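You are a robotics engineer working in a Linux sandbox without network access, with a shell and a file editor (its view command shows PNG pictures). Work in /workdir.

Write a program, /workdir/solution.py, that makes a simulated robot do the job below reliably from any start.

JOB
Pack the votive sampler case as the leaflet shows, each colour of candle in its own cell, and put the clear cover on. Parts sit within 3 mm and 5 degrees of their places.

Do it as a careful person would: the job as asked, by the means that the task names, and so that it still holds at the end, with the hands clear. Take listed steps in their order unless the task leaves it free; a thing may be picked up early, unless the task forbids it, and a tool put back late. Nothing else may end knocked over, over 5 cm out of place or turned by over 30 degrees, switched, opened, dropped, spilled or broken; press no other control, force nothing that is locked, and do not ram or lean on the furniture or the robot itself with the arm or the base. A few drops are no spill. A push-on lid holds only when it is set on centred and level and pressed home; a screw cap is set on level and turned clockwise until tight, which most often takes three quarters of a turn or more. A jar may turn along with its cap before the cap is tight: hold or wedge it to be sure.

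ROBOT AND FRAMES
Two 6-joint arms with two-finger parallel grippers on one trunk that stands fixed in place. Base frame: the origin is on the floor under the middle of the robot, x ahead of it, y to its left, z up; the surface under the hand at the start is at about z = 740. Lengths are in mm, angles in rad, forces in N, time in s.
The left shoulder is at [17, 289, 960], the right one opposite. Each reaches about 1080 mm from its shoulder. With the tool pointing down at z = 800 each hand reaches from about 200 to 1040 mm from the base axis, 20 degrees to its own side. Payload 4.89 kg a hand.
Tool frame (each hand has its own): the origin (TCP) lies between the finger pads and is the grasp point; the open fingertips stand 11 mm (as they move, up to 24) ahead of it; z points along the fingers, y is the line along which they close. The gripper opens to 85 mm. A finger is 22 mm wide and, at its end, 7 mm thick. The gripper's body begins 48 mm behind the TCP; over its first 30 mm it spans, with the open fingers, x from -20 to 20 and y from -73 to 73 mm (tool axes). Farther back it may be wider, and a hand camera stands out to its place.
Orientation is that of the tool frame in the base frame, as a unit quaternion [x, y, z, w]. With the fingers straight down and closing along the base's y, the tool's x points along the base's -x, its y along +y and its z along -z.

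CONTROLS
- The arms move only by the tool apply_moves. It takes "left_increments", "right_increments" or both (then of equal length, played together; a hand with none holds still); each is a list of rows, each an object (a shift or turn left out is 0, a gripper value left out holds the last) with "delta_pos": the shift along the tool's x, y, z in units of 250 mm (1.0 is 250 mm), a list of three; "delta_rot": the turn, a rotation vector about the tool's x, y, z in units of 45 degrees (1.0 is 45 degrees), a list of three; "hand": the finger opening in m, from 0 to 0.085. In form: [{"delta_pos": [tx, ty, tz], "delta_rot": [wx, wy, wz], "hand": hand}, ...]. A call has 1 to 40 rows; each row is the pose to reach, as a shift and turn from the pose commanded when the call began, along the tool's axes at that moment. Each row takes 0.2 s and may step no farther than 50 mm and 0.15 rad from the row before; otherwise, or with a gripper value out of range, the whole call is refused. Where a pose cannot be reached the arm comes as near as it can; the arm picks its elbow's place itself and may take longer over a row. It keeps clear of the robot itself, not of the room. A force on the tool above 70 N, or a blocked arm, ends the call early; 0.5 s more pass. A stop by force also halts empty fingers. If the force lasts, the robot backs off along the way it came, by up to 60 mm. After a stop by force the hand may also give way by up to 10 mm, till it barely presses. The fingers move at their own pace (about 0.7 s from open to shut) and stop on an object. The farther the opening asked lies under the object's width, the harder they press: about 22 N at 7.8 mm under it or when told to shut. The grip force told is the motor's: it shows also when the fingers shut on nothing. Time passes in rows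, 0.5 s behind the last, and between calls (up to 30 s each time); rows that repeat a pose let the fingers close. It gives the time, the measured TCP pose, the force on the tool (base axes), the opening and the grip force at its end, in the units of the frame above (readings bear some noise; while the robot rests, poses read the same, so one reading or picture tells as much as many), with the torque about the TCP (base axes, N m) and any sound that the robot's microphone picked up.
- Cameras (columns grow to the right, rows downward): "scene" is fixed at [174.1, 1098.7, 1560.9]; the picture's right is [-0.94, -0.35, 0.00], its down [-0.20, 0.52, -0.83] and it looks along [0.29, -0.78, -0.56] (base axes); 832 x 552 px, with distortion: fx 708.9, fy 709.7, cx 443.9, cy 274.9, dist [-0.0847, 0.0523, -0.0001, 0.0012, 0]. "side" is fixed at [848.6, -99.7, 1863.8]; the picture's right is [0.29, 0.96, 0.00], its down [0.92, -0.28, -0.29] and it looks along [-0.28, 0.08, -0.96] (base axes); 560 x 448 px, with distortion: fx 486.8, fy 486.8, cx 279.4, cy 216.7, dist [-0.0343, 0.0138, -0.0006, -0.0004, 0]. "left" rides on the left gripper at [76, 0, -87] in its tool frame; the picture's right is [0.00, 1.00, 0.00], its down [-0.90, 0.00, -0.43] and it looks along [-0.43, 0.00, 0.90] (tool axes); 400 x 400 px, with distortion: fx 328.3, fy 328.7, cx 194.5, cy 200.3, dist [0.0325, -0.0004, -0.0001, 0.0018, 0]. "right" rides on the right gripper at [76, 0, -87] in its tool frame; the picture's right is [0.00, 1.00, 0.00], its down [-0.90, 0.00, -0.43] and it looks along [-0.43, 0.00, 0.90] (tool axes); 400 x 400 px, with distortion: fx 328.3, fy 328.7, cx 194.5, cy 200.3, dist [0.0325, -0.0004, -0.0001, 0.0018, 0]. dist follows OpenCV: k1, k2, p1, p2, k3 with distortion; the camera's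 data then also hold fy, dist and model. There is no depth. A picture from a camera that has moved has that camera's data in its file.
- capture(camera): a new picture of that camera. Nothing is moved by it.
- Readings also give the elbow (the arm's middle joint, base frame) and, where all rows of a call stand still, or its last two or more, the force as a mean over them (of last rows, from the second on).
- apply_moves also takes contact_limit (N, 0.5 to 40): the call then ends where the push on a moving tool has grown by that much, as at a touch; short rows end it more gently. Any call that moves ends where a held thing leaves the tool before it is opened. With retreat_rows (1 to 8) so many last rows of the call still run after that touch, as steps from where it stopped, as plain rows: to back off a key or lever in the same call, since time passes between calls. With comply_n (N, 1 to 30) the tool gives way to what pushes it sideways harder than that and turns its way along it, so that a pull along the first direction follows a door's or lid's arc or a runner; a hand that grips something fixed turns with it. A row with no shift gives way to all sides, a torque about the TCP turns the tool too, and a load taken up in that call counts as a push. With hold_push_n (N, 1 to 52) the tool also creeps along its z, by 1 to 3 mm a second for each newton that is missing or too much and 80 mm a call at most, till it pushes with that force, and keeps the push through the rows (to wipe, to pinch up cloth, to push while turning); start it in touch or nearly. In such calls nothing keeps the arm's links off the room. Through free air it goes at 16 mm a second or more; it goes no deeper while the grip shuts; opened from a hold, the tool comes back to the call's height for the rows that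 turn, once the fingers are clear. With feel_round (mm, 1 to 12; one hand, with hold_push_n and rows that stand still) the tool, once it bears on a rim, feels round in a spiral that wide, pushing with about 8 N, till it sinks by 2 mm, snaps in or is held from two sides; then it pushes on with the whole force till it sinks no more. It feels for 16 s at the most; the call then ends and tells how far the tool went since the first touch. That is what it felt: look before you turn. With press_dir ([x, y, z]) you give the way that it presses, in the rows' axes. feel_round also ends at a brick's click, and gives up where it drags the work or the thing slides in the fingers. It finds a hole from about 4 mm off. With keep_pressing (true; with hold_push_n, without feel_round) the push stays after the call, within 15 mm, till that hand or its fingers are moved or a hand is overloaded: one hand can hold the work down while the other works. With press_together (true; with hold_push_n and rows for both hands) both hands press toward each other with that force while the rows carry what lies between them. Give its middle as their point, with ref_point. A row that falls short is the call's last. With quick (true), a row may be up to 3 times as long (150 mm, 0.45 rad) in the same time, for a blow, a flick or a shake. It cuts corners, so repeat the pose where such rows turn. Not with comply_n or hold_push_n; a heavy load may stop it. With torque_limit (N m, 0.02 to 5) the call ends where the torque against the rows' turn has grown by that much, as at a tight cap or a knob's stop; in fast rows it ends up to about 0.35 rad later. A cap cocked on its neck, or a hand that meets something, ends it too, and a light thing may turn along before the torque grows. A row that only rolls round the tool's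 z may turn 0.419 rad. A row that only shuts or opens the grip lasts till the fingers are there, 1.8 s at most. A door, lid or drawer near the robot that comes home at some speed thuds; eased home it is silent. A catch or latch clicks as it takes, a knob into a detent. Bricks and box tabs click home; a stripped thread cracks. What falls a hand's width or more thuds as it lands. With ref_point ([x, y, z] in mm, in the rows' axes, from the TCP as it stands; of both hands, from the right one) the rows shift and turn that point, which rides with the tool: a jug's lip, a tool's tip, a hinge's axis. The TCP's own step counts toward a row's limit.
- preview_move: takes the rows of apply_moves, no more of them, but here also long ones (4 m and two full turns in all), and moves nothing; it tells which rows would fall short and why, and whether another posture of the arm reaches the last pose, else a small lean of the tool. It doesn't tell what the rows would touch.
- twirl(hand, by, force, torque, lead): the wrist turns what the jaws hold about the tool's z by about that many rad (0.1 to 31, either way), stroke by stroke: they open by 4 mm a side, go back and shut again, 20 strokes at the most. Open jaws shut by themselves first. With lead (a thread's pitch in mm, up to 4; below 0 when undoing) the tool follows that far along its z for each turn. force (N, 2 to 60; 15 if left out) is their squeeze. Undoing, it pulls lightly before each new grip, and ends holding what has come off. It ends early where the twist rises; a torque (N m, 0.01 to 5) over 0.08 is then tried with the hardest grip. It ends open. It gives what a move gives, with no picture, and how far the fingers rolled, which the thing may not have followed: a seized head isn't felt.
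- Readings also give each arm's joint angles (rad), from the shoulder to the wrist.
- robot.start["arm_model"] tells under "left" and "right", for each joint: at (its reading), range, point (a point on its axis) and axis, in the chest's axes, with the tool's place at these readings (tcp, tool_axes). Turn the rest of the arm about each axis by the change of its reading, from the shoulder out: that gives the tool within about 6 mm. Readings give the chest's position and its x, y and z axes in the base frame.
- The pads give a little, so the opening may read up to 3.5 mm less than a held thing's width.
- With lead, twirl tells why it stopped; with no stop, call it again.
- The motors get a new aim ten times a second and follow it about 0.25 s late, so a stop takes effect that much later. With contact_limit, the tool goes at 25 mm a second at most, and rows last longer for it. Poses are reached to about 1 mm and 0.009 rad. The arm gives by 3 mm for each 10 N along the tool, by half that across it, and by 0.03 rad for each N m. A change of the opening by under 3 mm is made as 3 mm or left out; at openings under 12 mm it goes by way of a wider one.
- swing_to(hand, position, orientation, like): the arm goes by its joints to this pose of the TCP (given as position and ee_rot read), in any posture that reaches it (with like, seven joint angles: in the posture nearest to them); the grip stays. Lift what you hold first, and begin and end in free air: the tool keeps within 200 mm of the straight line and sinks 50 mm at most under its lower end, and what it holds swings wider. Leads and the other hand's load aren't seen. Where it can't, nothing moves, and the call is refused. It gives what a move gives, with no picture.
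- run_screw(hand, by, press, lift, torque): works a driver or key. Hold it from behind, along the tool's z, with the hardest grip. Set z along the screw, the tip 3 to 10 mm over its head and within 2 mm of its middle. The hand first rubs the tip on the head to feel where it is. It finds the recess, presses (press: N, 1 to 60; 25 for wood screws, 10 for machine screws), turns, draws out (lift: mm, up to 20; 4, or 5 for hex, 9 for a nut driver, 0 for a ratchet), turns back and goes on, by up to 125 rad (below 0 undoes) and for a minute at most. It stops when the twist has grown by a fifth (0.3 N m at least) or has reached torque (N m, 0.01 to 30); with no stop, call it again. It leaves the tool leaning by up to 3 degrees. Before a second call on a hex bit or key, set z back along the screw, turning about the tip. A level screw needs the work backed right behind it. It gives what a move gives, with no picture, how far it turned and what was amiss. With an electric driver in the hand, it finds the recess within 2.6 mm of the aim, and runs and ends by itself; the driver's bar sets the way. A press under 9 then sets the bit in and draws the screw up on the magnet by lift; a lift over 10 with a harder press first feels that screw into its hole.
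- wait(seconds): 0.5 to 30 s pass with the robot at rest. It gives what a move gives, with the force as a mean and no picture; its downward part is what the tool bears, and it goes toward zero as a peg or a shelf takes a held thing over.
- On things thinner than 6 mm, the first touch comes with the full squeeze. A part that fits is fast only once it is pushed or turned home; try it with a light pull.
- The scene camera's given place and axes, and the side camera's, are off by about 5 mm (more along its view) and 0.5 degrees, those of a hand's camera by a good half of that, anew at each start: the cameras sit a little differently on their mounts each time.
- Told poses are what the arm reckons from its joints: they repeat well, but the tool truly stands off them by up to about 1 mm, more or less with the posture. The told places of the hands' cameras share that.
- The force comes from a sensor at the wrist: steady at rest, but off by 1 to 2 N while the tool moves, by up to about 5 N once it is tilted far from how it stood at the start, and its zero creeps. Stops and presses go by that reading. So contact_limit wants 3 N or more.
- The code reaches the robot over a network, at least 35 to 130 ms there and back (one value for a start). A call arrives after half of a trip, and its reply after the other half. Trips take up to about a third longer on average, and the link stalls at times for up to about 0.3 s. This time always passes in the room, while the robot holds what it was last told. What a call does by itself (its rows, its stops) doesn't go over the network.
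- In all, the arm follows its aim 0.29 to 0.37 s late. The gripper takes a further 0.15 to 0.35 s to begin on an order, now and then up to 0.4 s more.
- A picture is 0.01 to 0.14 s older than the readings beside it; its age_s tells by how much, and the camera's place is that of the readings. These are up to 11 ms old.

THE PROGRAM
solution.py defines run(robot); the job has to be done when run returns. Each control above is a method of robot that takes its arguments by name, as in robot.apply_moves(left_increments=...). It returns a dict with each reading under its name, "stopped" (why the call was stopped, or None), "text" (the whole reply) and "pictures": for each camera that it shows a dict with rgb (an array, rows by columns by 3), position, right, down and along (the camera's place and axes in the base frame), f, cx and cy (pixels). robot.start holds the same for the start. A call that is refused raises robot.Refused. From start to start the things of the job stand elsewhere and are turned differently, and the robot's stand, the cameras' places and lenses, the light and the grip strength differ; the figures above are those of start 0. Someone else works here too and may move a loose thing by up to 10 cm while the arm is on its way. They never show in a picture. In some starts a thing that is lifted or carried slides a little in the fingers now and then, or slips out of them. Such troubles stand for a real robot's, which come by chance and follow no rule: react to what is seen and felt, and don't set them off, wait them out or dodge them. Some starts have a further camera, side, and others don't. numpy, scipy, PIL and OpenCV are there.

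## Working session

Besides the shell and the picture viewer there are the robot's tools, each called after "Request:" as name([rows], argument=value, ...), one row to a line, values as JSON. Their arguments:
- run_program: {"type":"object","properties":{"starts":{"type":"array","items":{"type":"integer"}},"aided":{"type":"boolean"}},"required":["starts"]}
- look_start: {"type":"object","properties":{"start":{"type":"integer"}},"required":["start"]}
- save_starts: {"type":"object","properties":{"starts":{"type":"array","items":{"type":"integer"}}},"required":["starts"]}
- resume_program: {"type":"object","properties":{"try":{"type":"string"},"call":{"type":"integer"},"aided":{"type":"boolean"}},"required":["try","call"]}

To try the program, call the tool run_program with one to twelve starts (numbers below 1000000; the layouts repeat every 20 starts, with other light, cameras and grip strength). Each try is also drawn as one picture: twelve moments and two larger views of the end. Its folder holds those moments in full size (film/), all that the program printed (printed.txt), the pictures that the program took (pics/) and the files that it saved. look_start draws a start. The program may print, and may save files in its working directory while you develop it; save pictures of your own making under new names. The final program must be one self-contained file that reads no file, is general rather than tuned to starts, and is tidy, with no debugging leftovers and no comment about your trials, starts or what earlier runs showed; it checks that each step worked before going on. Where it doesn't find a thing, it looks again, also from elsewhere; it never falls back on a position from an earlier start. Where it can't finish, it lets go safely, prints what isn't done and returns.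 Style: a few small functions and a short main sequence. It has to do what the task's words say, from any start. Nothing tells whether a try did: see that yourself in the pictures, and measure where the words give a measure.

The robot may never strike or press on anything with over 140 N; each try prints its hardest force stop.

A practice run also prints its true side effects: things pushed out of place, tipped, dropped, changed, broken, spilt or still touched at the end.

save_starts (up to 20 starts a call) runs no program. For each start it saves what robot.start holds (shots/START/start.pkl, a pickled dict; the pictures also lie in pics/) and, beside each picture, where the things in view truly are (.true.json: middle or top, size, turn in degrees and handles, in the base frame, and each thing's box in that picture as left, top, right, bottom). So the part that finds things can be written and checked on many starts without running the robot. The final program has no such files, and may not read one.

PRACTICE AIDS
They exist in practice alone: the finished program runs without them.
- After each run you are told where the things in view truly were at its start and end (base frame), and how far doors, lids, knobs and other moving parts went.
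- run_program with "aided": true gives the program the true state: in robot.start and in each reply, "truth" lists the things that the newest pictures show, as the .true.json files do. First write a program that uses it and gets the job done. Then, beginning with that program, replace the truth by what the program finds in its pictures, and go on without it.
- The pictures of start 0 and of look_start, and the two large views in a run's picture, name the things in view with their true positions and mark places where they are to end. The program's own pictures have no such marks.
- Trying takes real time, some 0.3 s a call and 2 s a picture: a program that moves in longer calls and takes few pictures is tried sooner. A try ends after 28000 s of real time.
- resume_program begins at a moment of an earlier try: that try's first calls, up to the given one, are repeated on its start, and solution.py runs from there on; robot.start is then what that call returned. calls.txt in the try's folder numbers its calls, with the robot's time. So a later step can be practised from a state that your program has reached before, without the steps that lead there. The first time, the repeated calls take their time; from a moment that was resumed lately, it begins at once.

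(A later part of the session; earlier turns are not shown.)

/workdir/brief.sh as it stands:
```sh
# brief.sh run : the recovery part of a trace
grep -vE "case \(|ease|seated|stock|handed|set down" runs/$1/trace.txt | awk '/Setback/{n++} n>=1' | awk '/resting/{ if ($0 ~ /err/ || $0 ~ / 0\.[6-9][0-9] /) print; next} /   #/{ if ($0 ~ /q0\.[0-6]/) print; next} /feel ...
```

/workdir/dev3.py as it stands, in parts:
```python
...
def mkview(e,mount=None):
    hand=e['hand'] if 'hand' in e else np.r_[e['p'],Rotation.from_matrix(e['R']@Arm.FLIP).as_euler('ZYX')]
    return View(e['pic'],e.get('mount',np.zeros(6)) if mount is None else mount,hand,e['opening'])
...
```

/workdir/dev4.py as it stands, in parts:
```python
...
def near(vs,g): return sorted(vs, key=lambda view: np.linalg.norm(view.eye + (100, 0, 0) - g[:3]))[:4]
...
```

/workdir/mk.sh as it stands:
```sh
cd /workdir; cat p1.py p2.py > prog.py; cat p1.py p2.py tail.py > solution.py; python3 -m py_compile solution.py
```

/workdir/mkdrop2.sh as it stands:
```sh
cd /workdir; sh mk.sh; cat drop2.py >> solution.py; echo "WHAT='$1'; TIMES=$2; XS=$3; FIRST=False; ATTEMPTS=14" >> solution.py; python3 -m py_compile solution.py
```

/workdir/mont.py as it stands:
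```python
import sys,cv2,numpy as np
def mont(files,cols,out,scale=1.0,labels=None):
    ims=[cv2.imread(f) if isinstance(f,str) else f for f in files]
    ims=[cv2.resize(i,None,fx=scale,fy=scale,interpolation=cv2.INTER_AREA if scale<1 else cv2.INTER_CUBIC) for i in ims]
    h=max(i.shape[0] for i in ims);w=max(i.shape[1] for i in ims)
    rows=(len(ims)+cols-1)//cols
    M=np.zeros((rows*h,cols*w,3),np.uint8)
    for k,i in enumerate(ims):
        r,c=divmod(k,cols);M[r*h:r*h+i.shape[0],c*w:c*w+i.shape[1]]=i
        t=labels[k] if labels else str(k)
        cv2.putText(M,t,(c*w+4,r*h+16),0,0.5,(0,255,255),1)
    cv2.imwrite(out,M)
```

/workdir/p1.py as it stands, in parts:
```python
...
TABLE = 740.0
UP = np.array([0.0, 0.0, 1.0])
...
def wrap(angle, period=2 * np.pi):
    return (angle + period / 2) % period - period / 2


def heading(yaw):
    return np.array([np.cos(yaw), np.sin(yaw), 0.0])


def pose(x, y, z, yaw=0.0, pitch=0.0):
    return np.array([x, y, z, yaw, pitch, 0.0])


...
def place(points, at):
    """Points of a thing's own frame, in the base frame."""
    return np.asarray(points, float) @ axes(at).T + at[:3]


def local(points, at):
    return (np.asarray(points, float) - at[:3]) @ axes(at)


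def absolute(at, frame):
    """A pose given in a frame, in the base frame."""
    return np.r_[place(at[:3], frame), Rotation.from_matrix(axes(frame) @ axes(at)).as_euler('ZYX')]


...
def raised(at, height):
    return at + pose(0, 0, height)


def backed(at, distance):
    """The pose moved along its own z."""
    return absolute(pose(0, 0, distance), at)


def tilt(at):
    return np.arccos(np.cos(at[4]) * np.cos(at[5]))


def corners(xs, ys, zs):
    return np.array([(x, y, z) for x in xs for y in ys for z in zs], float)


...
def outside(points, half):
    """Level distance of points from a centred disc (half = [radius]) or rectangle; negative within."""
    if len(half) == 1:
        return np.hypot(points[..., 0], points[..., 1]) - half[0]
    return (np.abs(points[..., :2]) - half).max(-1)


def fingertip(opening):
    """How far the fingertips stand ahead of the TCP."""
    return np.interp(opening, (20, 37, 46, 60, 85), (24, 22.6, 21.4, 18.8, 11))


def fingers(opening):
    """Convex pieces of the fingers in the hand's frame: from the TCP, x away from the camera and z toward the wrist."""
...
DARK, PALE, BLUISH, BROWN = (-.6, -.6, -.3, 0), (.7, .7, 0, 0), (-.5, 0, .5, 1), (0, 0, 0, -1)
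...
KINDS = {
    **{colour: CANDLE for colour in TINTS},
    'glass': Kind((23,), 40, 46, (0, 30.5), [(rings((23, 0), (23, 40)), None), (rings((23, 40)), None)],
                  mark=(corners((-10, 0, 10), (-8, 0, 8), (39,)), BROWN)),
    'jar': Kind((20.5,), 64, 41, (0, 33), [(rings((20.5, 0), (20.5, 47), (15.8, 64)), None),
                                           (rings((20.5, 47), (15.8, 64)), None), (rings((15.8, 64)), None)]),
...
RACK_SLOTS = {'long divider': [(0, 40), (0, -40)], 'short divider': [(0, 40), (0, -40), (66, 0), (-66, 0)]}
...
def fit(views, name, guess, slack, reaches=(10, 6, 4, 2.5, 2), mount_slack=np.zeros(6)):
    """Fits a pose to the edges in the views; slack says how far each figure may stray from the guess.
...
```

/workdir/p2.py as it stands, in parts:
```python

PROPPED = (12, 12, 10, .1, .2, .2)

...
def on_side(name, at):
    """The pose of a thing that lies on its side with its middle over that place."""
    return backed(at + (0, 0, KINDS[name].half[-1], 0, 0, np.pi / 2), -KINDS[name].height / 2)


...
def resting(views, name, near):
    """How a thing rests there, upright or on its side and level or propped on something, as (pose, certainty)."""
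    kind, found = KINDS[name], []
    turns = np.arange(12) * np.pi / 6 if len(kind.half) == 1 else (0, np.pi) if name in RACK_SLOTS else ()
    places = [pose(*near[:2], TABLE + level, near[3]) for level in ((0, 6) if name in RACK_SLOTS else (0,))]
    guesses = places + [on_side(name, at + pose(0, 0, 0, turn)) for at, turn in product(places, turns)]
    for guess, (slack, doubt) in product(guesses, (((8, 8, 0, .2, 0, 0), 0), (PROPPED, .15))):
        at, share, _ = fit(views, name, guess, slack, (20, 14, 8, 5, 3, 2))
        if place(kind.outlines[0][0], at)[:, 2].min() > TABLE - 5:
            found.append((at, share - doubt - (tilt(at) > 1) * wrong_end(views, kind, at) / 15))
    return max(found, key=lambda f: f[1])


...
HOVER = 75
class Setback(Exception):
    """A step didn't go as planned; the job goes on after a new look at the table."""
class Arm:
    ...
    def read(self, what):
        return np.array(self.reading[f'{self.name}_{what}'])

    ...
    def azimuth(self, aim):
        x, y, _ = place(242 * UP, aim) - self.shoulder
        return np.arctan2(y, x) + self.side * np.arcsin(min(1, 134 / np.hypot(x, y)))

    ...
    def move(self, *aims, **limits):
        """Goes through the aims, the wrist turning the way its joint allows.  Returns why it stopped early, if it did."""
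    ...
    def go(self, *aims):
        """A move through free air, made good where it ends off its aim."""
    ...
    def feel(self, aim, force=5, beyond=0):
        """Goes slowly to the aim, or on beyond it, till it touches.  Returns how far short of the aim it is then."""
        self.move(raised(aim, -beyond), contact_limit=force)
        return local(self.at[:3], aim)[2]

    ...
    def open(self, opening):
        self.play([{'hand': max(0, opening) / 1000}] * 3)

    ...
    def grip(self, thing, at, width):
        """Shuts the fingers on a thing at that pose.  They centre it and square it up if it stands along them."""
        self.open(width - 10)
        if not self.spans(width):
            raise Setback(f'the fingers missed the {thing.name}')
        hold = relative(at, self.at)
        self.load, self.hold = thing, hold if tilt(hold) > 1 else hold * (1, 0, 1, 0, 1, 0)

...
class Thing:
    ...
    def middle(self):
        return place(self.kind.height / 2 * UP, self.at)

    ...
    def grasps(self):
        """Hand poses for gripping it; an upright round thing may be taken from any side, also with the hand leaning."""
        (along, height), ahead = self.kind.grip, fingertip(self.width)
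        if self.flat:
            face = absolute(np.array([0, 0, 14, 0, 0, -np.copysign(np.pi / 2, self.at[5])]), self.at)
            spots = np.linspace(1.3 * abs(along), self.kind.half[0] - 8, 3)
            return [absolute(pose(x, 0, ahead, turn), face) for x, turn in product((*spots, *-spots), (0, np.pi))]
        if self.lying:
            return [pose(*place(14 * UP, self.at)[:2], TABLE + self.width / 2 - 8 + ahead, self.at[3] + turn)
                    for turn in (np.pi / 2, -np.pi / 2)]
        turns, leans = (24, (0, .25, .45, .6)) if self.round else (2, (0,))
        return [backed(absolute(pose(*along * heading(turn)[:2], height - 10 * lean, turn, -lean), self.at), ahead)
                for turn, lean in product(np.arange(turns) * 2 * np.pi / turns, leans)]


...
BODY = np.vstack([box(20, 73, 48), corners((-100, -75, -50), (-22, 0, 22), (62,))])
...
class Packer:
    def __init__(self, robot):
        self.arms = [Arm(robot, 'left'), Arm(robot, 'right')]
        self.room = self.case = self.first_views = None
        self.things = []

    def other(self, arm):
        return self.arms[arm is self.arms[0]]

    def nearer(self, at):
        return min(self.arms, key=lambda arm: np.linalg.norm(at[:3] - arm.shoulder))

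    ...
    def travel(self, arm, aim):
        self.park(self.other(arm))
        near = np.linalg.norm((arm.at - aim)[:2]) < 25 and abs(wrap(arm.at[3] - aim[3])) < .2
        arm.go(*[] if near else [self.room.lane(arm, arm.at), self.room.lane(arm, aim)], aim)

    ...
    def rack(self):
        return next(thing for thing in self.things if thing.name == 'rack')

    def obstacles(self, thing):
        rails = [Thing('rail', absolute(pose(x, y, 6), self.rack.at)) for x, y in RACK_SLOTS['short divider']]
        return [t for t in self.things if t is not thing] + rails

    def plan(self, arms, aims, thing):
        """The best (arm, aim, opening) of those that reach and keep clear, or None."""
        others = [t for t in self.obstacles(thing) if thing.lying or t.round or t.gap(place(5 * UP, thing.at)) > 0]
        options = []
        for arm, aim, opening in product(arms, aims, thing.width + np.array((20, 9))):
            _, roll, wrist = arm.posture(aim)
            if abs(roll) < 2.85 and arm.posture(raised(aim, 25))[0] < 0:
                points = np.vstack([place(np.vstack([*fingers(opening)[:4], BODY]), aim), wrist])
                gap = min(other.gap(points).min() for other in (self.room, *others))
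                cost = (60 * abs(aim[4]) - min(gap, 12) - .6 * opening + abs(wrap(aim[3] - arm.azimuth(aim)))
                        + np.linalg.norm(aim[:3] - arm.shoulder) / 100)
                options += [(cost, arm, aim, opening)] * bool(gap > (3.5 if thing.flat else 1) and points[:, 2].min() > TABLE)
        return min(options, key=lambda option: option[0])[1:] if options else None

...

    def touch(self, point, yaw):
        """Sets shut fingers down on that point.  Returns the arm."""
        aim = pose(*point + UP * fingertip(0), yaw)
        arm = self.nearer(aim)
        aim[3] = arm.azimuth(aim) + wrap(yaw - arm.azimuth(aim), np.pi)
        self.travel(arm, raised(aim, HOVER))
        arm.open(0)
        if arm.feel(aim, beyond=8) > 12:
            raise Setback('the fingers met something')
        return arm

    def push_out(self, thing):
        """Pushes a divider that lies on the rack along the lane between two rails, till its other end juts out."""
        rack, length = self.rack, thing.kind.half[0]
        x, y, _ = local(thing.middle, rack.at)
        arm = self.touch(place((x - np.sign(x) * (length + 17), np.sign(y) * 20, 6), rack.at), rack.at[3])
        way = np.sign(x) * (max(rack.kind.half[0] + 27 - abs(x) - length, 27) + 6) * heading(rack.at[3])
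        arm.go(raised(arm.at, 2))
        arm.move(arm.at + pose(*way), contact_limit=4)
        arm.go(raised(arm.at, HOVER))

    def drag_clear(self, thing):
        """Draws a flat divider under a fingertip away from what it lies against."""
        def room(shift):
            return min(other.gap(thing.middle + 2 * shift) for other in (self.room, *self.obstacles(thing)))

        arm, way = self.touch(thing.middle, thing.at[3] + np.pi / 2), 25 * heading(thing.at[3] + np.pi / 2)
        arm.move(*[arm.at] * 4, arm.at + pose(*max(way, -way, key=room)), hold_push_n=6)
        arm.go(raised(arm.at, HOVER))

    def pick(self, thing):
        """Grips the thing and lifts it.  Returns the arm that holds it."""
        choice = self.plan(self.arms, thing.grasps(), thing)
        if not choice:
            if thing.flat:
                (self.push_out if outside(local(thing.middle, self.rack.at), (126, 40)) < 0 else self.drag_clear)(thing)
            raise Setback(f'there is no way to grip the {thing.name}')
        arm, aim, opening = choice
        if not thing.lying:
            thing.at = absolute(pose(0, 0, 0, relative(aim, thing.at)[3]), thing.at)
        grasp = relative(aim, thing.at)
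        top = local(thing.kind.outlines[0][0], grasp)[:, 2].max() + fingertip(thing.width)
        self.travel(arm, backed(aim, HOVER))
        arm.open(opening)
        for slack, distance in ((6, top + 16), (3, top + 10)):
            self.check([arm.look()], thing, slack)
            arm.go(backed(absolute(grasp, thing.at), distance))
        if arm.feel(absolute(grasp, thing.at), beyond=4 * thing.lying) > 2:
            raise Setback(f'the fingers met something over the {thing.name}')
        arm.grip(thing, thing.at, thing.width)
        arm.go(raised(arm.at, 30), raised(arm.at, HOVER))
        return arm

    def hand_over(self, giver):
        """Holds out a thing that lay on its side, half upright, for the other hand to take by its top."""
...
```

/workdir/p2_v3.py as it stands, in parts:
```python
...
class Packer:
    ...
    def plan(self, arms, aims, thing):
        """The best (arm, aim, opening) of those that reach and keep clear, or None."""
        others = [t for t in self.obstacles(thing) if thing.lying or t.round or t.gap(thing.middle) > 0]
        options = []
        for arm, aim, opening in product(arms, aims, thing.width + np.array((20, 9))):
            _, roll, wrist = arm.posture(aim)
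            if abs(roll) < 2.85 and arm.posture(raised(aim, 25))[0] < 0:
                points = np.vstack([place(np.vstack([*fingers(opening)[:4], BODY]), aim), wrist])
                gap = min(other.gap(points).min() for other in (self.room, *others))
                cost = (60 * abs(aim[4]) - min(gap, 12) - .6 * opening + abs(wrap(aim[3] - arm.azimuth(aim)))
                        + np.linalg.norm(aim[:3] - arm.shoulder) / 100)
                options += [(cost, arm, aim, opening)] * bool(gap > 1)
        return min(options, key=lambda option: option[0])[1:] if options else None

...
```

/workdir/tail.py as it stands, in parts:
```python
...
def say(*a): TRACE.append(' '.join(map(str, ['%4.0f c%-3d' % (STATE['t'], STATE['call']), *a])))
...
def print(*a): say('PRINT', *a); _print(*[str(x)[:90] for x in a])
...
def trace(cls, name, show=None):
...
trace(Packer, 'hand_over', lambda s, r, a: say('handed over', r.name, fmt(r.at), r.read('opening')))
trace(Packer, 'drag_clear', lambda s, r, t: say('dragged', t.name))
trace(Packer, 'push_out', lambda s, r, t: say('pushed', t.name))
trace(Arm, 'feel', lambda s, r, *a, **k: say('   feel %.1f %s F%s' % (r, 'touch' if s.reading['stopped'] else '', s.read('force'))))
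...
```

```bash
cd /workdir && cat > t_flat2.py <<'E'
from dev3 import *
import sys
D=pickle.load(open('flat.pkl','rb'))
def variant(lo,hi):
    for n,h in (('short divider',57),('long divider',116)):
        KINDS['x'+n]=KINDS[n]._replace(outlines=[(corners((-h,h),(lo,hi),(0,28)),PALE)])
for lo,hi in ((-1.5,1.5),(0,1.5)):
    variant(lo,hi); R=[]
    for o in D:
        vs=[mkview(e) for e in o['views']]; name=o['name']; near=o['near']; t=o['truth']
        F=[fit(vs,'x'+name,on_side(name,pose(*near[:2],TABLE+l,near[3])),PROPPED,(20,14,8,5,3,2)) for l in (0,8)]
        at,sh,_=max(F,key=lambda f:f[1])
        mid=place(14*UP,at); pts=place(KINDS[name].outlines[0][0],at)[:,2]
        tl=abs(np.degrees(tilt(at))-90); 
        lv=fit(vs,'x'+name,on_side(name,pose(*near[:2],TABLE,near[3])),(8,8,0,.2,0,0),(20,14,8,5,3,2))[1]
        e=tl-abs(t['tilt']-90)
        if abs(e)>6 or sh-lv<.25 or np.abs(mid-t['centre']).max()>3: print(o['run'],o['views'][-1]['n'],t['tilt'],t['foot_top_z'],'err',(mid-t['centre']).round(1),'roll err %.1f share %.2f level %.2f'%(e,sh,lv),[round(f[1],2) for f in F], np.degrees(at[3:]).round())
    print()
E
OMP_NUM_THREADS=1 python3 t_flat2.py
```

```text
024_start59 46 90 [740.0, 743.0] err [ 0.6 -0.3  2.6] roll err 9.9 share 0.89 level 0.79 [np.float64(0.89), np.float64(0.89)] [ 85.   0. 100.]
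024_start60 43 69 [746.0, 759.0] err [-0.5  0.8  1.3] roll err -6.2 share 0.93 level 0.40 [np.float64(0.93), np.float64(0.92)] [90. -0. 75.]
024_start60 61 68 [746.0, 759.0] err [0.3 0.6 0.8] roll err -10.3 share 0.92 level 0.46 [np.float64(0.92), np.float64(0.92)] [91.  0. 78.]
024_start60 79 69 [746.0, 759.0] err [-0.5  0.   1.6] roll err -8.6 share 0.89 level 0.42 [np.float64(0.89), np.float64(0.88)] [91. -0. 78.]
024_start60 97 69 [746.0, 759.0] err [-0.6  0.5  1.9] roll err -9.3 share 0.94 level 0.45 [np.float64(0.94), np.float64(0.94)] [91. -0. 78.]
024_start60 136 71 [746.0, 758.0] err [0.3 0.2 1.4] roll err -9.4 share 0.92 level 0.43 [np.float64(0.92), np.float64(0.91)] [91. -0. 80.]
024_start66 181 105 [744.0, 765.0] err [-24.1  22.9  -2.3] roll err 61.2 share 0.60 level 0.18 [np.float64(0.6), np.float64(0.59)] [ 89.  -0. 166.]
024_start66 199 90 [754.0, 757.0] err [-23.6   6.   -3. ] roll err 76.1 share 0.62 level 0.16 [np.float64(0.61), np.float64(0.62)] [ 89.  -0. 166.]
024_start66 217 104 [744.0, 765.0] err [-25.3  23.3  -0.3] roll err 62.3 share 0.61 level 0.12 [np.float64(0.61), np.float64(0.61)] [ 89.   1. 166.]
024_start66 256 104 [744.0, 765.0] err [-24.9  25.2  -1.3] roll err 62.4 share 0.66 level 0.18 [np.float64(0.64), np.float64(0.66)] [ 89.   1. 166.]
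024_start66 274 71 [746.0, 758.0] err [ 0.7 -0.5  1.9] roll err -18.1 share 0.91 level 0.39 [np.float64(0.83), np.float64(0.91)] [89. -1. 89.]
027_start41 51 90 [746.0, 749.0] err [ 0.7 -0.2  1.4] roll err 1.2 share 0.94 level 0.75 [np.float64(0.94), np.float64(0.94)] [77.  0. 91.]
027_start41 71 90 [740.0, 743.0] err [ 0.4 -0.5  1.3] roll err 6.3 share 0.93 level 0.91 [np.float64(0.93), np.float64(0.93)] [151.  -0.  96.]
027_start41 91 90 [740.0, 743.0] err [ 0.5 -0.4  2.2] roll err 5.7 share 0.91 level 0.91 [np.float64(0.91), np.float64(0.91)] [118.  -0.  96.]
027_start42 214 90 [740.0, 743.0] err [0.1 0.6 1.4] roll err 6.7 share 0.92 level 0.89 [np.float64(0.92), np.float64(0.92)] [140.  -0.  97.]
028_start49 51 94 [740.0, 748.0] err [ 0.4 -0.1  0.5] roll err 6.2 share 0.90 level 0.76 [np.float64(0.9), np.float64(0.9)] [ 82.   2. 100.]
028_start49 127 90 [740.0, 751.0] err [-0.4  0.6  0.6] roll err 4.7 share 0.93 level 0.72 [np.float64(0.93), np.float64(0.93)] [87. -4. 95.]
028_start49 145 90 [740.0, 751.0] err [-0.1  0.2  0.2] roll err 3.7 share 0.92 level 0.73 [np.float64(0.92), np.float64(0.92)] [88. -4. 94.]
028_start49 163 90 [740.0, 751.0] err [-0.1 -0.2  0.6] roll err 4.0 share 0.91 level 0.67 [np.float64(0.91), np.float64(0.91)] [90. -5. 94.]
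028_start49 185 71 [746.0, 758.0] err [ 0.2  0.  -0.1] roll err 0.0 share 0.94 level 0.77 [np.float64(0.94), np.float64(0.94)] [ 84.  -0. 109.]
028_start54 51 104 [740.0, 750.0] err [-1.1  0.6  0.8] roll err -0.0 share 0.93 level 0.73 [np.float64(0.93), np.float64(0.92)] [92. -0. 76.]

024_start59 46 90 [740.0, 743.0] err [ 0.5 -0.3  1.9] roll err 6.0 share 0.90 level 0.85 [np.float64(0.9), np.float64(0.9)] [85.  0. 96.]
024_start60 43 69 [746.0, 759.0] err [-0.5  0.9  1.3] roll err -6.4 share 0.94 level 0.40 [np.float64(0.94), np.float64(0.94)] [90. -0. 75.]
024_start60 79 69 [746.0, 759.0] err [-0.5 -0.   1.3] roll err -7.3 share 0.89 level 0.36 [np.float64(0.89), np.float64(0.89)] [91. -0. 76.]
024_start60 136 71 [746.0, 758.0] err [0.3 0.2 1. ] roll err -7.2 share 0.94 level 0.47 [np.float64(0.94), np.float64(0.94)] [91.  0. 78.]
024_start66 115 109 [746.0, 758.0] err [ 0.  -0.5 -0.7] roll err -3.9 share 0.90 level 0.65 [np.float64(0.9), np.float64(0.9)] [ 92.   0. 105.]
024_start66 181 105 [744.0, 765.0] err [-23.3  26.4 -11.8] roll err 55.3 share 0.48 level 0.19 [np.float64(0.46), np.float64(0.48)] [ 90.  -2. 160.]
024_start66 199 90 [754.0, 757.0] err [-24.1   6.1  -5.5] roll err 71.5 share 0.52 level 0.16 [np.float64(0.52), np.float64(0.52)] [ 90.  -7. 163.]
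024_start66 217 104 [744.0, 765.0] err [-25.   33.3  -7.7] roll err 58.9 share 0.47 level 0.20 [np.float64(0.47), np.float64(0.47)] [ 89.   0. 163.]
024_start66 256 104 [744.0, 765.0] err [-26.1  23.8   0.2] roll err 59.3 share 0.54 level 0.21 [np.float64(0.54), np.float64(0.54)] [ 90.  -8. 165.]
024_start66 274 71 [746.0, 758.0] err [ 0.8 -0.6  1.4] roll err -16.2 share 0.87 level 0.42 [np.float64(0.87), np.float64(0.87)] [90. -1. 87.]
027_start41 51 90 [746.0, 749.0] err [ 0.6 -0.2  0.9] roll err 2.4 share 0.93 level 0.77 [np.float64(0.93), np.float64(0.93)] [77. -0. 88.]
027_start41 71 90 [740.0, 743.0] err [ 0.3 -0.6  0.9] roll err 2.1 share 0.91 level 0.91 [np.float64(0.91), np.float64(0.91)] [151.  -0.  92.]
027_start41 91 90 [740.0, 743.0] err [ 0.5 -0.5  1.6] roll err 1.9 share 0.92 level 0.92 [np.float64(0.92), np.float64(0.92)] [118.  -0.  92.]
027_start42 214 90 [740.0, 743.0] err [0.  0.6 1. ] roll err 2.4 share 0.91 level 0.91 [np.float64(0.91), np.float64(0.91)] [140.  -0.  92.]
028_start45 293 93 [740.0, 759.0] err [-0.1  0.9 -1. ] roll err -0.9 share 0.91 level 0.68 [np.float64(0.91), np.float64(0.91)] [109.  -7.  92.]
028_start49 51 94 [740.0, 748.0] err [ 0.2 -0.1  0.2] roll err 2.8 share 0.89 level 0.84 [np.float64(0.89), np.float64(0.89)] [82.  2. 97.]
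028_start49 127 90 [740.0, 751.0] err [-0.5  0.7  0.3] roll err 1.1 share 0.93 level 0.78 [np.float64(0.93), np.float64(0.93)] [87. -4. 91.]
028_start49 145 90 [740.0, 751.0] err [-0.2  0.3 -0.1] roll err 0.7 share 0.92 level 0.76 [np.float64(0.92), np.float64(0.92)] [88. -4. 91.]
028_start49 163 90 [740.0, 751.0] err [-0.2 -0.1  0.2] roll err 0.7 share 0.91 level 0.74 [np.float64(0.91), np.float64(0.91)] [90. -4. 91.]
028_start49 185 71 [746.0, 758.0] err [-0.1  0.  -0.4] roll err -3.3 share 0.93 level 0.76 [np.float64(0.93), np.float64(0.93)] [ 84.  -0. 106.]
028_start54 51 104 [740.0, 750.0] err [-1.1  0.6  0.6] roll err 0.0 share 0.93 level 0.76 [np.float64(0.91), np.float64(0.93)] [92. -0. 76.]
```

```bash
cd /workdir && for r in 025_start66 026_start60 027_start47; do echo "== $r"; sh brief.sh $r | head -24; done; grep -n "flat" p2_v3.py | head -20
```

```text
== 025_start66
 632 c243    #48 (836.1 186.8 757.1 | 94.0 -0.2 108.7) 0.79  err [-0.1 -0.4  0.6] tilt 109
 650 c250 pushed  <  feel -0.1 touch >
 743 c306    #66 (839.6 172.1 756.7 | 94.0 -0.2 107.8) 0.78  err [-0.   0.1  0.4] tilt 107
 761 c312 pushed  <  feel -0.3 touch >
 856 c370    #84 (839.7 157.3 754.9 | 91.0 -6.4 104.5) 0.79  err [ 0.1 -0.3  0.4] tilt 104
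 876 c381 picked  left (857.5 203.8 850.9 | -88.7 6.1 -14.5) 28.0 <  feel -3.7  F[0.3>
 990 c438 PRINT The case is packed and covered.
 990 c438 END cpu 47
== 026_start60
 534 c189  the fingers missed the  <>
 633 c247    #50 (756.6 193.1 750.0 | 89.9 0.0 75.1) 0.81  err [0.9 0.4 1.6] tilt 72
 650 c256  the fingers missed the  <  feel -1.9 touch >
 750 c316    #70 (762.0 195.4 751.8 | 78.0 -2.7 83.4) 0.80  err [0.2 0.6 1.4] tilt 80
 773 c329 picked  left (764.1 144.2 846.4 | -102.4 2.9 6.6) 27.9 <  feel -4.4  F[-0.>
 883 c387 PRINT The case is packed and covered.
 883 c387 END cpu 37
== 027_start47
 216 c131  the left arm stopped in row 5 (left hand): the held thing left the tool; the commanded pose is now the measured one
 302 c185    #40 (902.4 325.9 748.7 | 101.3 -0.3 -4.3) 0.74  err [-0.6  0.5  2.7] tilt 0
 316 c193    #43 (947.7 269.6 758.1 | -79.4 0.2 111.7) 0.69  err [0.2 0.2 0.9] tilt 109
 329 c200    #46 (947.7 269.6 757.3 | -79.3 0.6 107.5) 0.68  err [0.  0.4 1. ] tilt 109
 359 c217    #50  (903.2 326.0 748.7 | -78.6 0.3 4.3) q0.69 d[ 0.   0.8 -0.1  0.1  0. ] err [0.3 0.1 2.7] tilt 0
 361 c219    #51  (902.8 328.9 748.7 | -78.6 0.3 4.3) q0.58 d[-2.9  0.1 -0.   0.   0. ] err [-2.6  0.3  2.7] tilt 0
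 361 c219  the  is not where it was
 441 c270    #66 (902.3 325.9 749.9 | 101.1 0.2 -4.5) 0.73  err [-0.5  0.7  3.8] tilt 0
 455 c277    #69 (947.8 269.5 757.9 | -79.3 0.5 110.6) 0.68  err [0.1 0.1 1. ] tilt 109
 468 c285    #72 (948.1 269.7 756.8 | -79.5 0.3 107.3) 0.67  err [0.2 0.2 0.6] tilt 109
 502 c305 picked  left (903.8 303.9 861.9 | -79.0 -0.1 4.5) 2.9 <  feel -0.0  F[-0.>
 597 c362 picked  left (933.9 376.7 858.0 | -79.1 0.2 0.1) 2.9 <  feel -0.2  F[-0.>
 692 c417 pushed  <  feel -1.0 touch >
 787 c476    #101 (955.5 237.9 757.0 | -78.8 0.5 108.5) 0.79  err [0.1 0.7 0.5] tilt 109
 805 c486 picked  left (944.3 184.8 844.9 | -78.8 0.5 18.5) 28.1 <  feel -4.0  F[0.3>
 829 c495 out of reach by 316.32918272656093
 844 c502  practice drop of the 
 957 c571    #125  (941.2 389.0 741.2 | 102.8 -2.2 -25.5) q0.54 d[ 5.6 -8.  -4.1  1.2  0. ]
 957 c571  the  is not where it was
1084 c645 dragged  <  feel 4.7 touch F>
1314 c788    #190  (940.5 389.8 740.7 | -79.8 -1.8 25.3) q0.38 d[-2.3 -0.2  0.2  0.3  0. ]
1314 c788  the  is not where it was
1432 c861    #212  (914.9 516.5 741.5 | 86.0 0.0 90.0) q0.23 d[ 0.8  0.   0.3 -0.3  0. ]
1432 c861  the  is not where it was
392:        """Draws a flat divider under a fingertip: away from what it lies against, or off the rack along its rails."""
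```

```bash
cd /workdir && cp p1.py p1_v4.py && cp p2.py p2_v4.py && python3 - <<'E'
s=open('p2.py').read()
old=s[s.index("        if self.flat:\n            face"):s.index("        if self.lying:\n            return [pose(*place(14")]
new='''        if self.flat:
            spots = np.linspace(1.3 * abs(along), self.kind.half[0] - 10, 3)
            spans = [place(corners((x,), (0,), (0, self.width)), self.at) for x in (*spots, *-spots)]
            return [pose(*span.mean(0)[:2], span[:, 2].min() + ahead, self.at[3] + turn)
                    for span, turn in product(spans, (0, np.pi))]
'''
s=s.replace(old,new)
s=s.replace("points = np.vstack([place(np.vstack([*fingers(opening)[:4], BODY]), aim), wrist])",
 "points = np.vstack([place(np.vstack([*fingers(opening)[:4], *fingers(thing.width)[:2], BODY]), aim), wrist])")
s=s.replace("bool(gap > (3.5 if thing.flat else 1) and points[:, 2].min() > TABLE)","bool(gap > (3 if thing.flat else 1))")
open('p2.py','w').write(s)
E
sh mk.sh; cat > t_rest.py <<'E'
from dev3 import *
from scipy.optimize import linprog
import sys
rng=np.random.default_rng(0)
P=Packer(Fake); 
class R0:
    def gap(self,p): return np.full(np.shape(p)[:-1],99.)
P.room=R0(); rack=Thing('rack',pose(700,300,TABLE,np.pi/2)); P.things=[rack]
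def height(p):
    h=np.full(len(p),TABLE)
    for t in P.obstacles(None):
        h=np.where(outside(local(p,t.at),t.kind.half)<0,np.maximum(h,t.at[2]+t.kind.height),h)
    return h
def settle(name,x,y,yaw):
    L=KINDS[name].half[0]; uv=corners(np.linspace(-L,L,int(L)),np.linspace(-13.5,13.5,14),(0,))
    p=place(uv,pose(x,y,0,yaw)); h=height(p)
    r=linprog([1,0,0],A_ub=-np.c_[np.ones(len(p)),uv[:,:2]],b_ub=-h,bounds=[(None,None)]*3).x
    at=np.array([x,y,r[0]+1.5,yaw,-np.arctan(r[1]),np.pi/2+np.arctan(r[2])])
    return backed(at,-14)
if __name__=='__main__':
  for name in RACK_SLOTS:
    for spread in (.1,1.57):
        n=ok=0; bad=[]
        for _ in range(150):
            x,y,yaw=rng.uniform(-130,130),rng.uniform(-70,70),rng.uniform(-spread,spread)
            g=absolute(pose(x,y,0,yaw),rack.at); t=Thing(name,settle(name,g[0],g[1],g[3]))
            c=P.plan(P.arms[:1],t.grasps(),t); n+=1; ok+=bool(c)
            if not c: bad.append((x,y,np.degrees(yaw),t.middle[2]-TABLE,*np.degrees(t.at[4:6])))
        print(name,spread,ok,n); print(np.array(bad)[:12].round() if bad else '')
E
OMP_NUM_THREADS=1 python3 t_rest.py
```

```text
long divider 0.1 128 150
[[ 36. -32.  -5.  16.   0.  58.]
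 [ 28.  32.   0.  16.  -0. 122.]
 [-84.  51.   0.  12.   0.  51.]
 [ -4.  55.   5.  12.   0.  53.]
 [ 25. -23.  -1.  15.   3.  79.]
 [ 21. -28.   2.  15.   1.  67.]
 [-16.  64.  -0.   4.  -0.  77.]
 [-19.  17.   6.  16.   0.  90.]
 [ 24.  49.  -4.  15.  -1.  47.]
 [ -3.  67.   3.   5.   1.  80.]
 [-27.  57.   1.  10.   0.  59.]
 [  6. -58.   6.  11.  -0. 126.]]
long divider 1.57 147 150
[[-21.  65.  -7.  10.   0.  57.]
 [-25.  52. -11.  15.  -4.  70.]
 [-35.  48.   1.  15.  -0.  44.]]
short divider 0.1 85 150
[[-54.  65.   2.   4.   0.  77.]
 [ 18. -20.  -0.  16.  -0.  90.]
 [ 26. -66.  -2.   4.  -0. 103.]
 [ 88. -16.   4.  16.   6. 110.]
 [-58.  29.   1.  14.   0. 116.]
 [-16.  22.  -6.  17.  -0.  90.]
 [-88. -29.   2.  12.  -6.  90.]
 [ 54.  25.   3.  13.  -0. 112.]
 [-37.  10.   0.  15.   0.  62.]
 [ 33. -59.   3.  10.   0. 121.]
 [ -2.  24.  -1.  13.  -0. 112.]
 [ 17. -53.   2.  12.   0. 129.]]
short divider 1.57 114 150
[[ -14.    3.  -67.   16.    0.   90.]
 [ -11.   39.   37.   17.    0.   90.]
 [ -34.   -1.   54.   17.    0.   90.]
 [-121.   34.   52.    8.   -0.   90.]
 [  50.   56.   17.   13.    6.   69.]
 [ -58.  -13.    1.   14.    0.  116.]
 [ -34.   12.  -62.   16.   -0.   90.]
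 [   9.   25.  -62.   16.   -0.   90.]
 [ -87.   42.   25.   12.   -6.   87.]
 [  13.   17.   56.   16.   -0.   90.]
 [ -53.   32.   34.   16.    0.   90.]
 [  45.   30.    8.   15.   -0.  118.]]
```

```bash
cd /workdir && cat > t_rest2.py <<'E'
from t_rest import *
def grasps(t,fracs,inset=10):
    out=[]
    along=t.kind.grip[0]; ahead=fingertip(28)
    spots=np.linspace(1.3*abs(along),t.kind.half[0]-inset,3)
    for f in fracs:
        face=absolute(np.array([0,0,14,0,0,-np.copysign(np.pi/2,t.at[5])]),t.at)
        drop=14*np.sin(abs(face[5])*(1-f))
        for x,turn in product((*spots,*-spots),(0,np.pi)):
            c=place((x,0,0),face)
            fr=np.r_[c,face[3],face[4],face[5]*f]
            out.append((f,absolute(pose(x*0,0,ahead-drop,turn),fr)))
    return out
def plan(t,fracs,thr,pref,tableterm):
    others=P.obstacles(t); opts=[]
    for (f,aim),opening in product(grasps(t,fracs),(48,37)):
        pts=place(np.vstack([*fingers(opening)[:4],*fingers(28)[:2]]),aim)
        gap=min(o.gap(pts).min() for o in others); low=pts[:,2].min()-TABLE
        if tableterm: gap=min(gap,low)
        if gap>thr and low>0: opts.append((-min(gap,12)-.6*opening*(tableterm<2)-pref*f,f,aim,opening))
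    return min(opts,key=lambda o:o[0])[1:] if opts else None
def tips(opening):
    g=opening/2; return corners(np.linspace(-11,11,6),(-g-7,-g-3.5,-g,g,g+3.5,g+7),(-fingertip(opening),))
def attempt(true,aim,opening,beyond):
    def clear(a,o): p=place(tips(o),a); return (p[:,2]-height(p)).min()
    d=12
    while d>-beyond and clear(backed(aim,d),opening)>0: d-=.25
    if d>2: return 'met'
    a=backed(aim,d)
    lift=0
    for o in np.linspace(opening,28,8):
        need=-clear(backed(a,lift),o)
        if need>1.2: return 'blocked'
        lift+=max(0,need)
    a=backed(a,lift)
    # how much of each edge the pads catch
    catch=[]
    for z in (0,28):
        e=local(place(corners(np.linspace(-true.kind.half[0],true.kind.half[0],115),(1.5,),(z,)),true.at),a); e=e[np.abs(e[:,0])<11]
        catch.append(np.mean(e[:,2])+fingertip(28))
    return 'ok' if min(catch)>1.3 else 'shallow'
from collections import Counter
S=[]
for spread in (.1,.1,1.57):
    for _ in range(90):
        x,y,yaw=rng.uniform(-150,150),rng.uniform(-70,70),rng.uniform(-spread,spread)
        g=absolute(pose(x,y,0,yaw),rack.at); t=Thing('short divider',settle('short divider',g[0],g[1],g[3]))
        if abs(t.at[5]-np.pi/2)>.57: continue
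        m=backed(t.at,14)+np.r_[rng.normal(0,.5,2),rng.normal(.9,.6),0,rng.normal(0,.006),rng.normal(0,.075)]
        S.append((t,Thing('short divider',backed(m,-14))))
for fracs,thr,pref,tt,bey in (((1,),3.5,0,0,4),((1,),1,0,1,7),((1,),1,0,2,7),((1,),2.5,0,2,7),((0,),1,0,0,7),((0,),1,0,2,7),((0,),2.5,0,0,7),((0,.5,1),1,1,2,7),((.5,),1,1,2,7)):
    C=Counter()
    for t,est in S:
        c=plan(est,fracs,thr,pref,tt)
        C[attempt(t,c[1],c[2],bey) if c else 'none']+=1
    print(fracs,thr,pref,tt,bey,dict(C))
E
OMP_NUM_THREADS=1 python3 t_rest2.py
```

```text
(1,) 3.5 0 0 4 {'none': 88, 'ok': 150, 'shallow': 27}
(1,) 1 0 1 7 {'none': 50, 'ok': 191, 'shallow': 17, 'met': 1, 'blocked': 6}
(1,) 1 0 2 7 {'none': 50, 'ok': 193, 'shallow': 14, 'met': 1, 'blocked': 7}
(1,) 2.5 0 2 7 {'none': 97, 'ok': 165, 'shallow': 1, 'blocked': 2}
(0,) 1 0 0 7 {'ok': 202, 'none': 61, 'blocked': 2}
(0,) 1 0 2 7 {'ok': 200, 'none': 63, 'blocked': 2}
(0,) 2.5 0 0 7 {'ok': 183, 'none': 81, 'blocked': 1}
(0, 0.5, 1) 1 1 2 7 {'ok': 209, 'none': 38, 'shallow': 10, 'met': 1, 'blocked': 7}
(0.5,) 1 1 2 7 {'ok': 206, 'none': 49, 'blocked': 9, 'shallow': 1}
```

```bash
cd /workdir && python3 - <<'E'
s=open('p2.py').read()
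def rep(a,b):
    global s
    assert s.count(a)==1,(s.count(a),a)
    s=s.replace(a,b)
rep("""            return [pose(*span.mean(0)[:2], span[:, 2].min() + ahead, self.at[3] + turn)
""","""            return [pose(*span.mean(0)[:2], max(span[:, 2].min(), TABLE + 1.5) + ahead, self.at[3] + turn)
""")
rep("bool(gap > (3 if thing.flat else 1))","bool(gap > 1)")
rep("""    places = [pose(*near[:2], TABLE + level, near[3]) for level in ((0, 6) if name in RACK_SLOTS else (0,))]
    guesses = places + [on_side(name, at + pose(0, 0, 0, turn)) for at, turn in product(places, turns)]
    for guess, (slack, doubt) in product(guesses, (((8, 8, 0, .2, 0, 0), 0), (PROPPED, .15))):
""","""    upright = pose(*near[:2], TABLE, near[3])
    guesses = [upright, *[on_side(name, upright + pose(0, 0, 0, turn)) for turn in turns]]
    for guess, (slack, doubt) in [*product(guesses, ((LEVEL, 0), (PROPPED, .15))), (raised(upright, 6), (LEVEL, 0))]:
""")
rep("PROPPED = (12, 12, 10, .1, .2, .2)","LEVEL, PROPPED = (8, 8, 0, .2, 0, 0), (12, 12, 10, .1, .2, .2)")
old=s[s.index("    def touch(self"):s.index("        arm, aim, opening = choice")]
new='''    def touch(self, point, yaw):
        """Brings shut fingers down to that point.  Returns the arm."""
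        aim = pose(*point + UP * fingertip(0), yaw)
        arm = self.nearer(aim)
        aim[3] = arm.azimuth(aim) + wrap(yaw - arm.azimuth(aim), np.pi)
        self.travel(arm, raised(aim, HOVER))
        arm.open(0)
        if arm.feel(aim) > 12:
            raise Setback('the fingers met something')
        return arm

    def nudge(self, thing):
        """Frees a flat divider for the fingers.

        On the rack it is pushed along the lane between two rails till it juts out; elsewhere it is drawn sideways.
        """
        rack, length = self.rack, thing.kind.half[0]
        x, y, _ = local(thing.middle, rack.at)
        if abs(x) < rack.kind.half[0] and abs(y) < 40:
            arm = self.touch(place((x - np.sign(x) * (length + 17), np.sign(y) * 20, 8), rack.at), rack.at[3])
            way = np.sign(x) * max(rack.kind.half[0] + 36 - abs(x) - length, 36) * heading(rack.at[3])
            arm.move(arm.at + pose(*way), contact_limit=4)
        else:
            others, across = (self.room, *self.obstacles(thing)), 35 * heading(thing.at[3] + np.pi / 2)
            way = max(across, -across, key=lambda way: min(other.gap(thing.middle + 1.5 * way) for other in others))
            arm = self.touch(thing.middle, thing.at[3])
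            arm.move(*[arm.at] * 4, arm.at + pose(*way), hold_push_n=6)
        arm.go(raised(arm.at, HOVER))

    def pick(self, thing):
        """Grips the thing and lifts it.  Returns the arm that holds it."""
        choice = self.plan(self.arms, thing.grasps(), thing)
        if thing.flat and (self.pinching or not choice):
            self.pinching = False
            self.nudge(thing)
            raise Setback(f'the {thing.name} had to be freed')
        if not choice:
            raise Setback(f'there is no way to grip the {thing.name}')
        self.pinching = thing.flat
'''
s=s.replace(old,new)
rep("beyond=4 * thing.lying","beyond=7 * thing.lying")
rep("""        arm.go(raised(arm.at, 30), raised(arm.at, HOVER))
        return arm
""","""        arm.go(raised(arm.at, 30), raised(arm.at, HOVER))
        self.pinching = False
        return arm
""")
rep("""        self.things = []

""","""        self.things = []
        self.pinching = False  # stays set when the pinch of a flat divider fails

""")
open('p2.py','w').write(s)
t=open('tail.py').read()
t=t.replace("trace(Packer, 'drag_clear', lambda s, r, t: say('dragged', t.name))\ntrace(Packer, 'push_out', lambda s, r, t: say('pushed', t.name))","trace(Packer, 'nudge', lambda s, r, t: say('pushed', t.name, local(t.middle, s.rack.at), '%.0f' % np.degrees(wrap(t.at[3] - s.rack.at[3], np.pi))))")
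open('tail.py','w').write(t)
E
sed -i 's#/no way/{next}#/no way|to be freed/{next}#' brief.sh
sh mk.sh; cat > t_flat3.py <<'E'
from dev3 import *
D=pickle.load(open('flat.pkl','rb')); R=[]
for o in D:
    vs=[mkview(e) for e in o['views']]; name=o['name']; t=o['truth']
    at,q=resting(vs,name,o['near']); mid=place(14*UP,at); e=np.degrees(tilt(at))-t['tilt']
    if abs(e)>7 or np.abs(mid-t['centre']).max()>2.2: print(o['run'],o['views'][-1]['n'],t['tilt'],t['foot_top_z'],'err',(mid-t['centre']).round(1),'tilt err %.1f q %.2f'%(e,q))
E
OMP_NUM_THREADS=1 python3 t_flat3.py; OMP_NUM_THREADS=1 timeout 500 python3 t_inv2.py | tail -8
```

```text
024_start60 79 69 [746.0, 759.0] err [-0.5  0.   1.6] tilt err 8.6 q 0.74
024_start60 136 71 [746.0, 758.0] err [0.3 0.2 1.4] tilt err 9.4 q 0.77
024_start66 100 108 [746.0, 758.0] err [-0.9 11.   1.3] tilt err -36.9 q 0.56
024_start66 181 105 [744.0, 765.0] err [-24.1  23.1  -2.4] tilt err -91.1 q 0.46
024_start66 199 90 [754.0, 757.0] err [-23.9  -7.4  -2.6] tilt err -76.1 q 0.46
024_start66 217 104 [744.0, 765.0] err [-25.1  33.7  -0.4] tilt err -90.2 q 0.46
024_start66 256 104 [744.0, 765.0] err [-24.9  25.5  -1.4] tilt err -90.3 q 0.49
028_start49 51 94 [740.0, 748.0] err [ 0.7 -0.4 -2.5] tilt err -4.0 q 0.76
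```

```bash
cd /workdir && (OMP_NUM_THREADS=1 python3 -u t_inv2.py > o1.txt 2>&1 &) ; sh mkdrop2.sh "short divider" 5 "(-66,0,66)"; sed -i 's/ATTEMPTS=14/ATTEMPTS=16/' solution.py; tail -1 solution.py
```

```text
WHAT='short divider'; TIMES=5; XS=(-66,0,66); FIRST=False; ATTEMPTS=16
```

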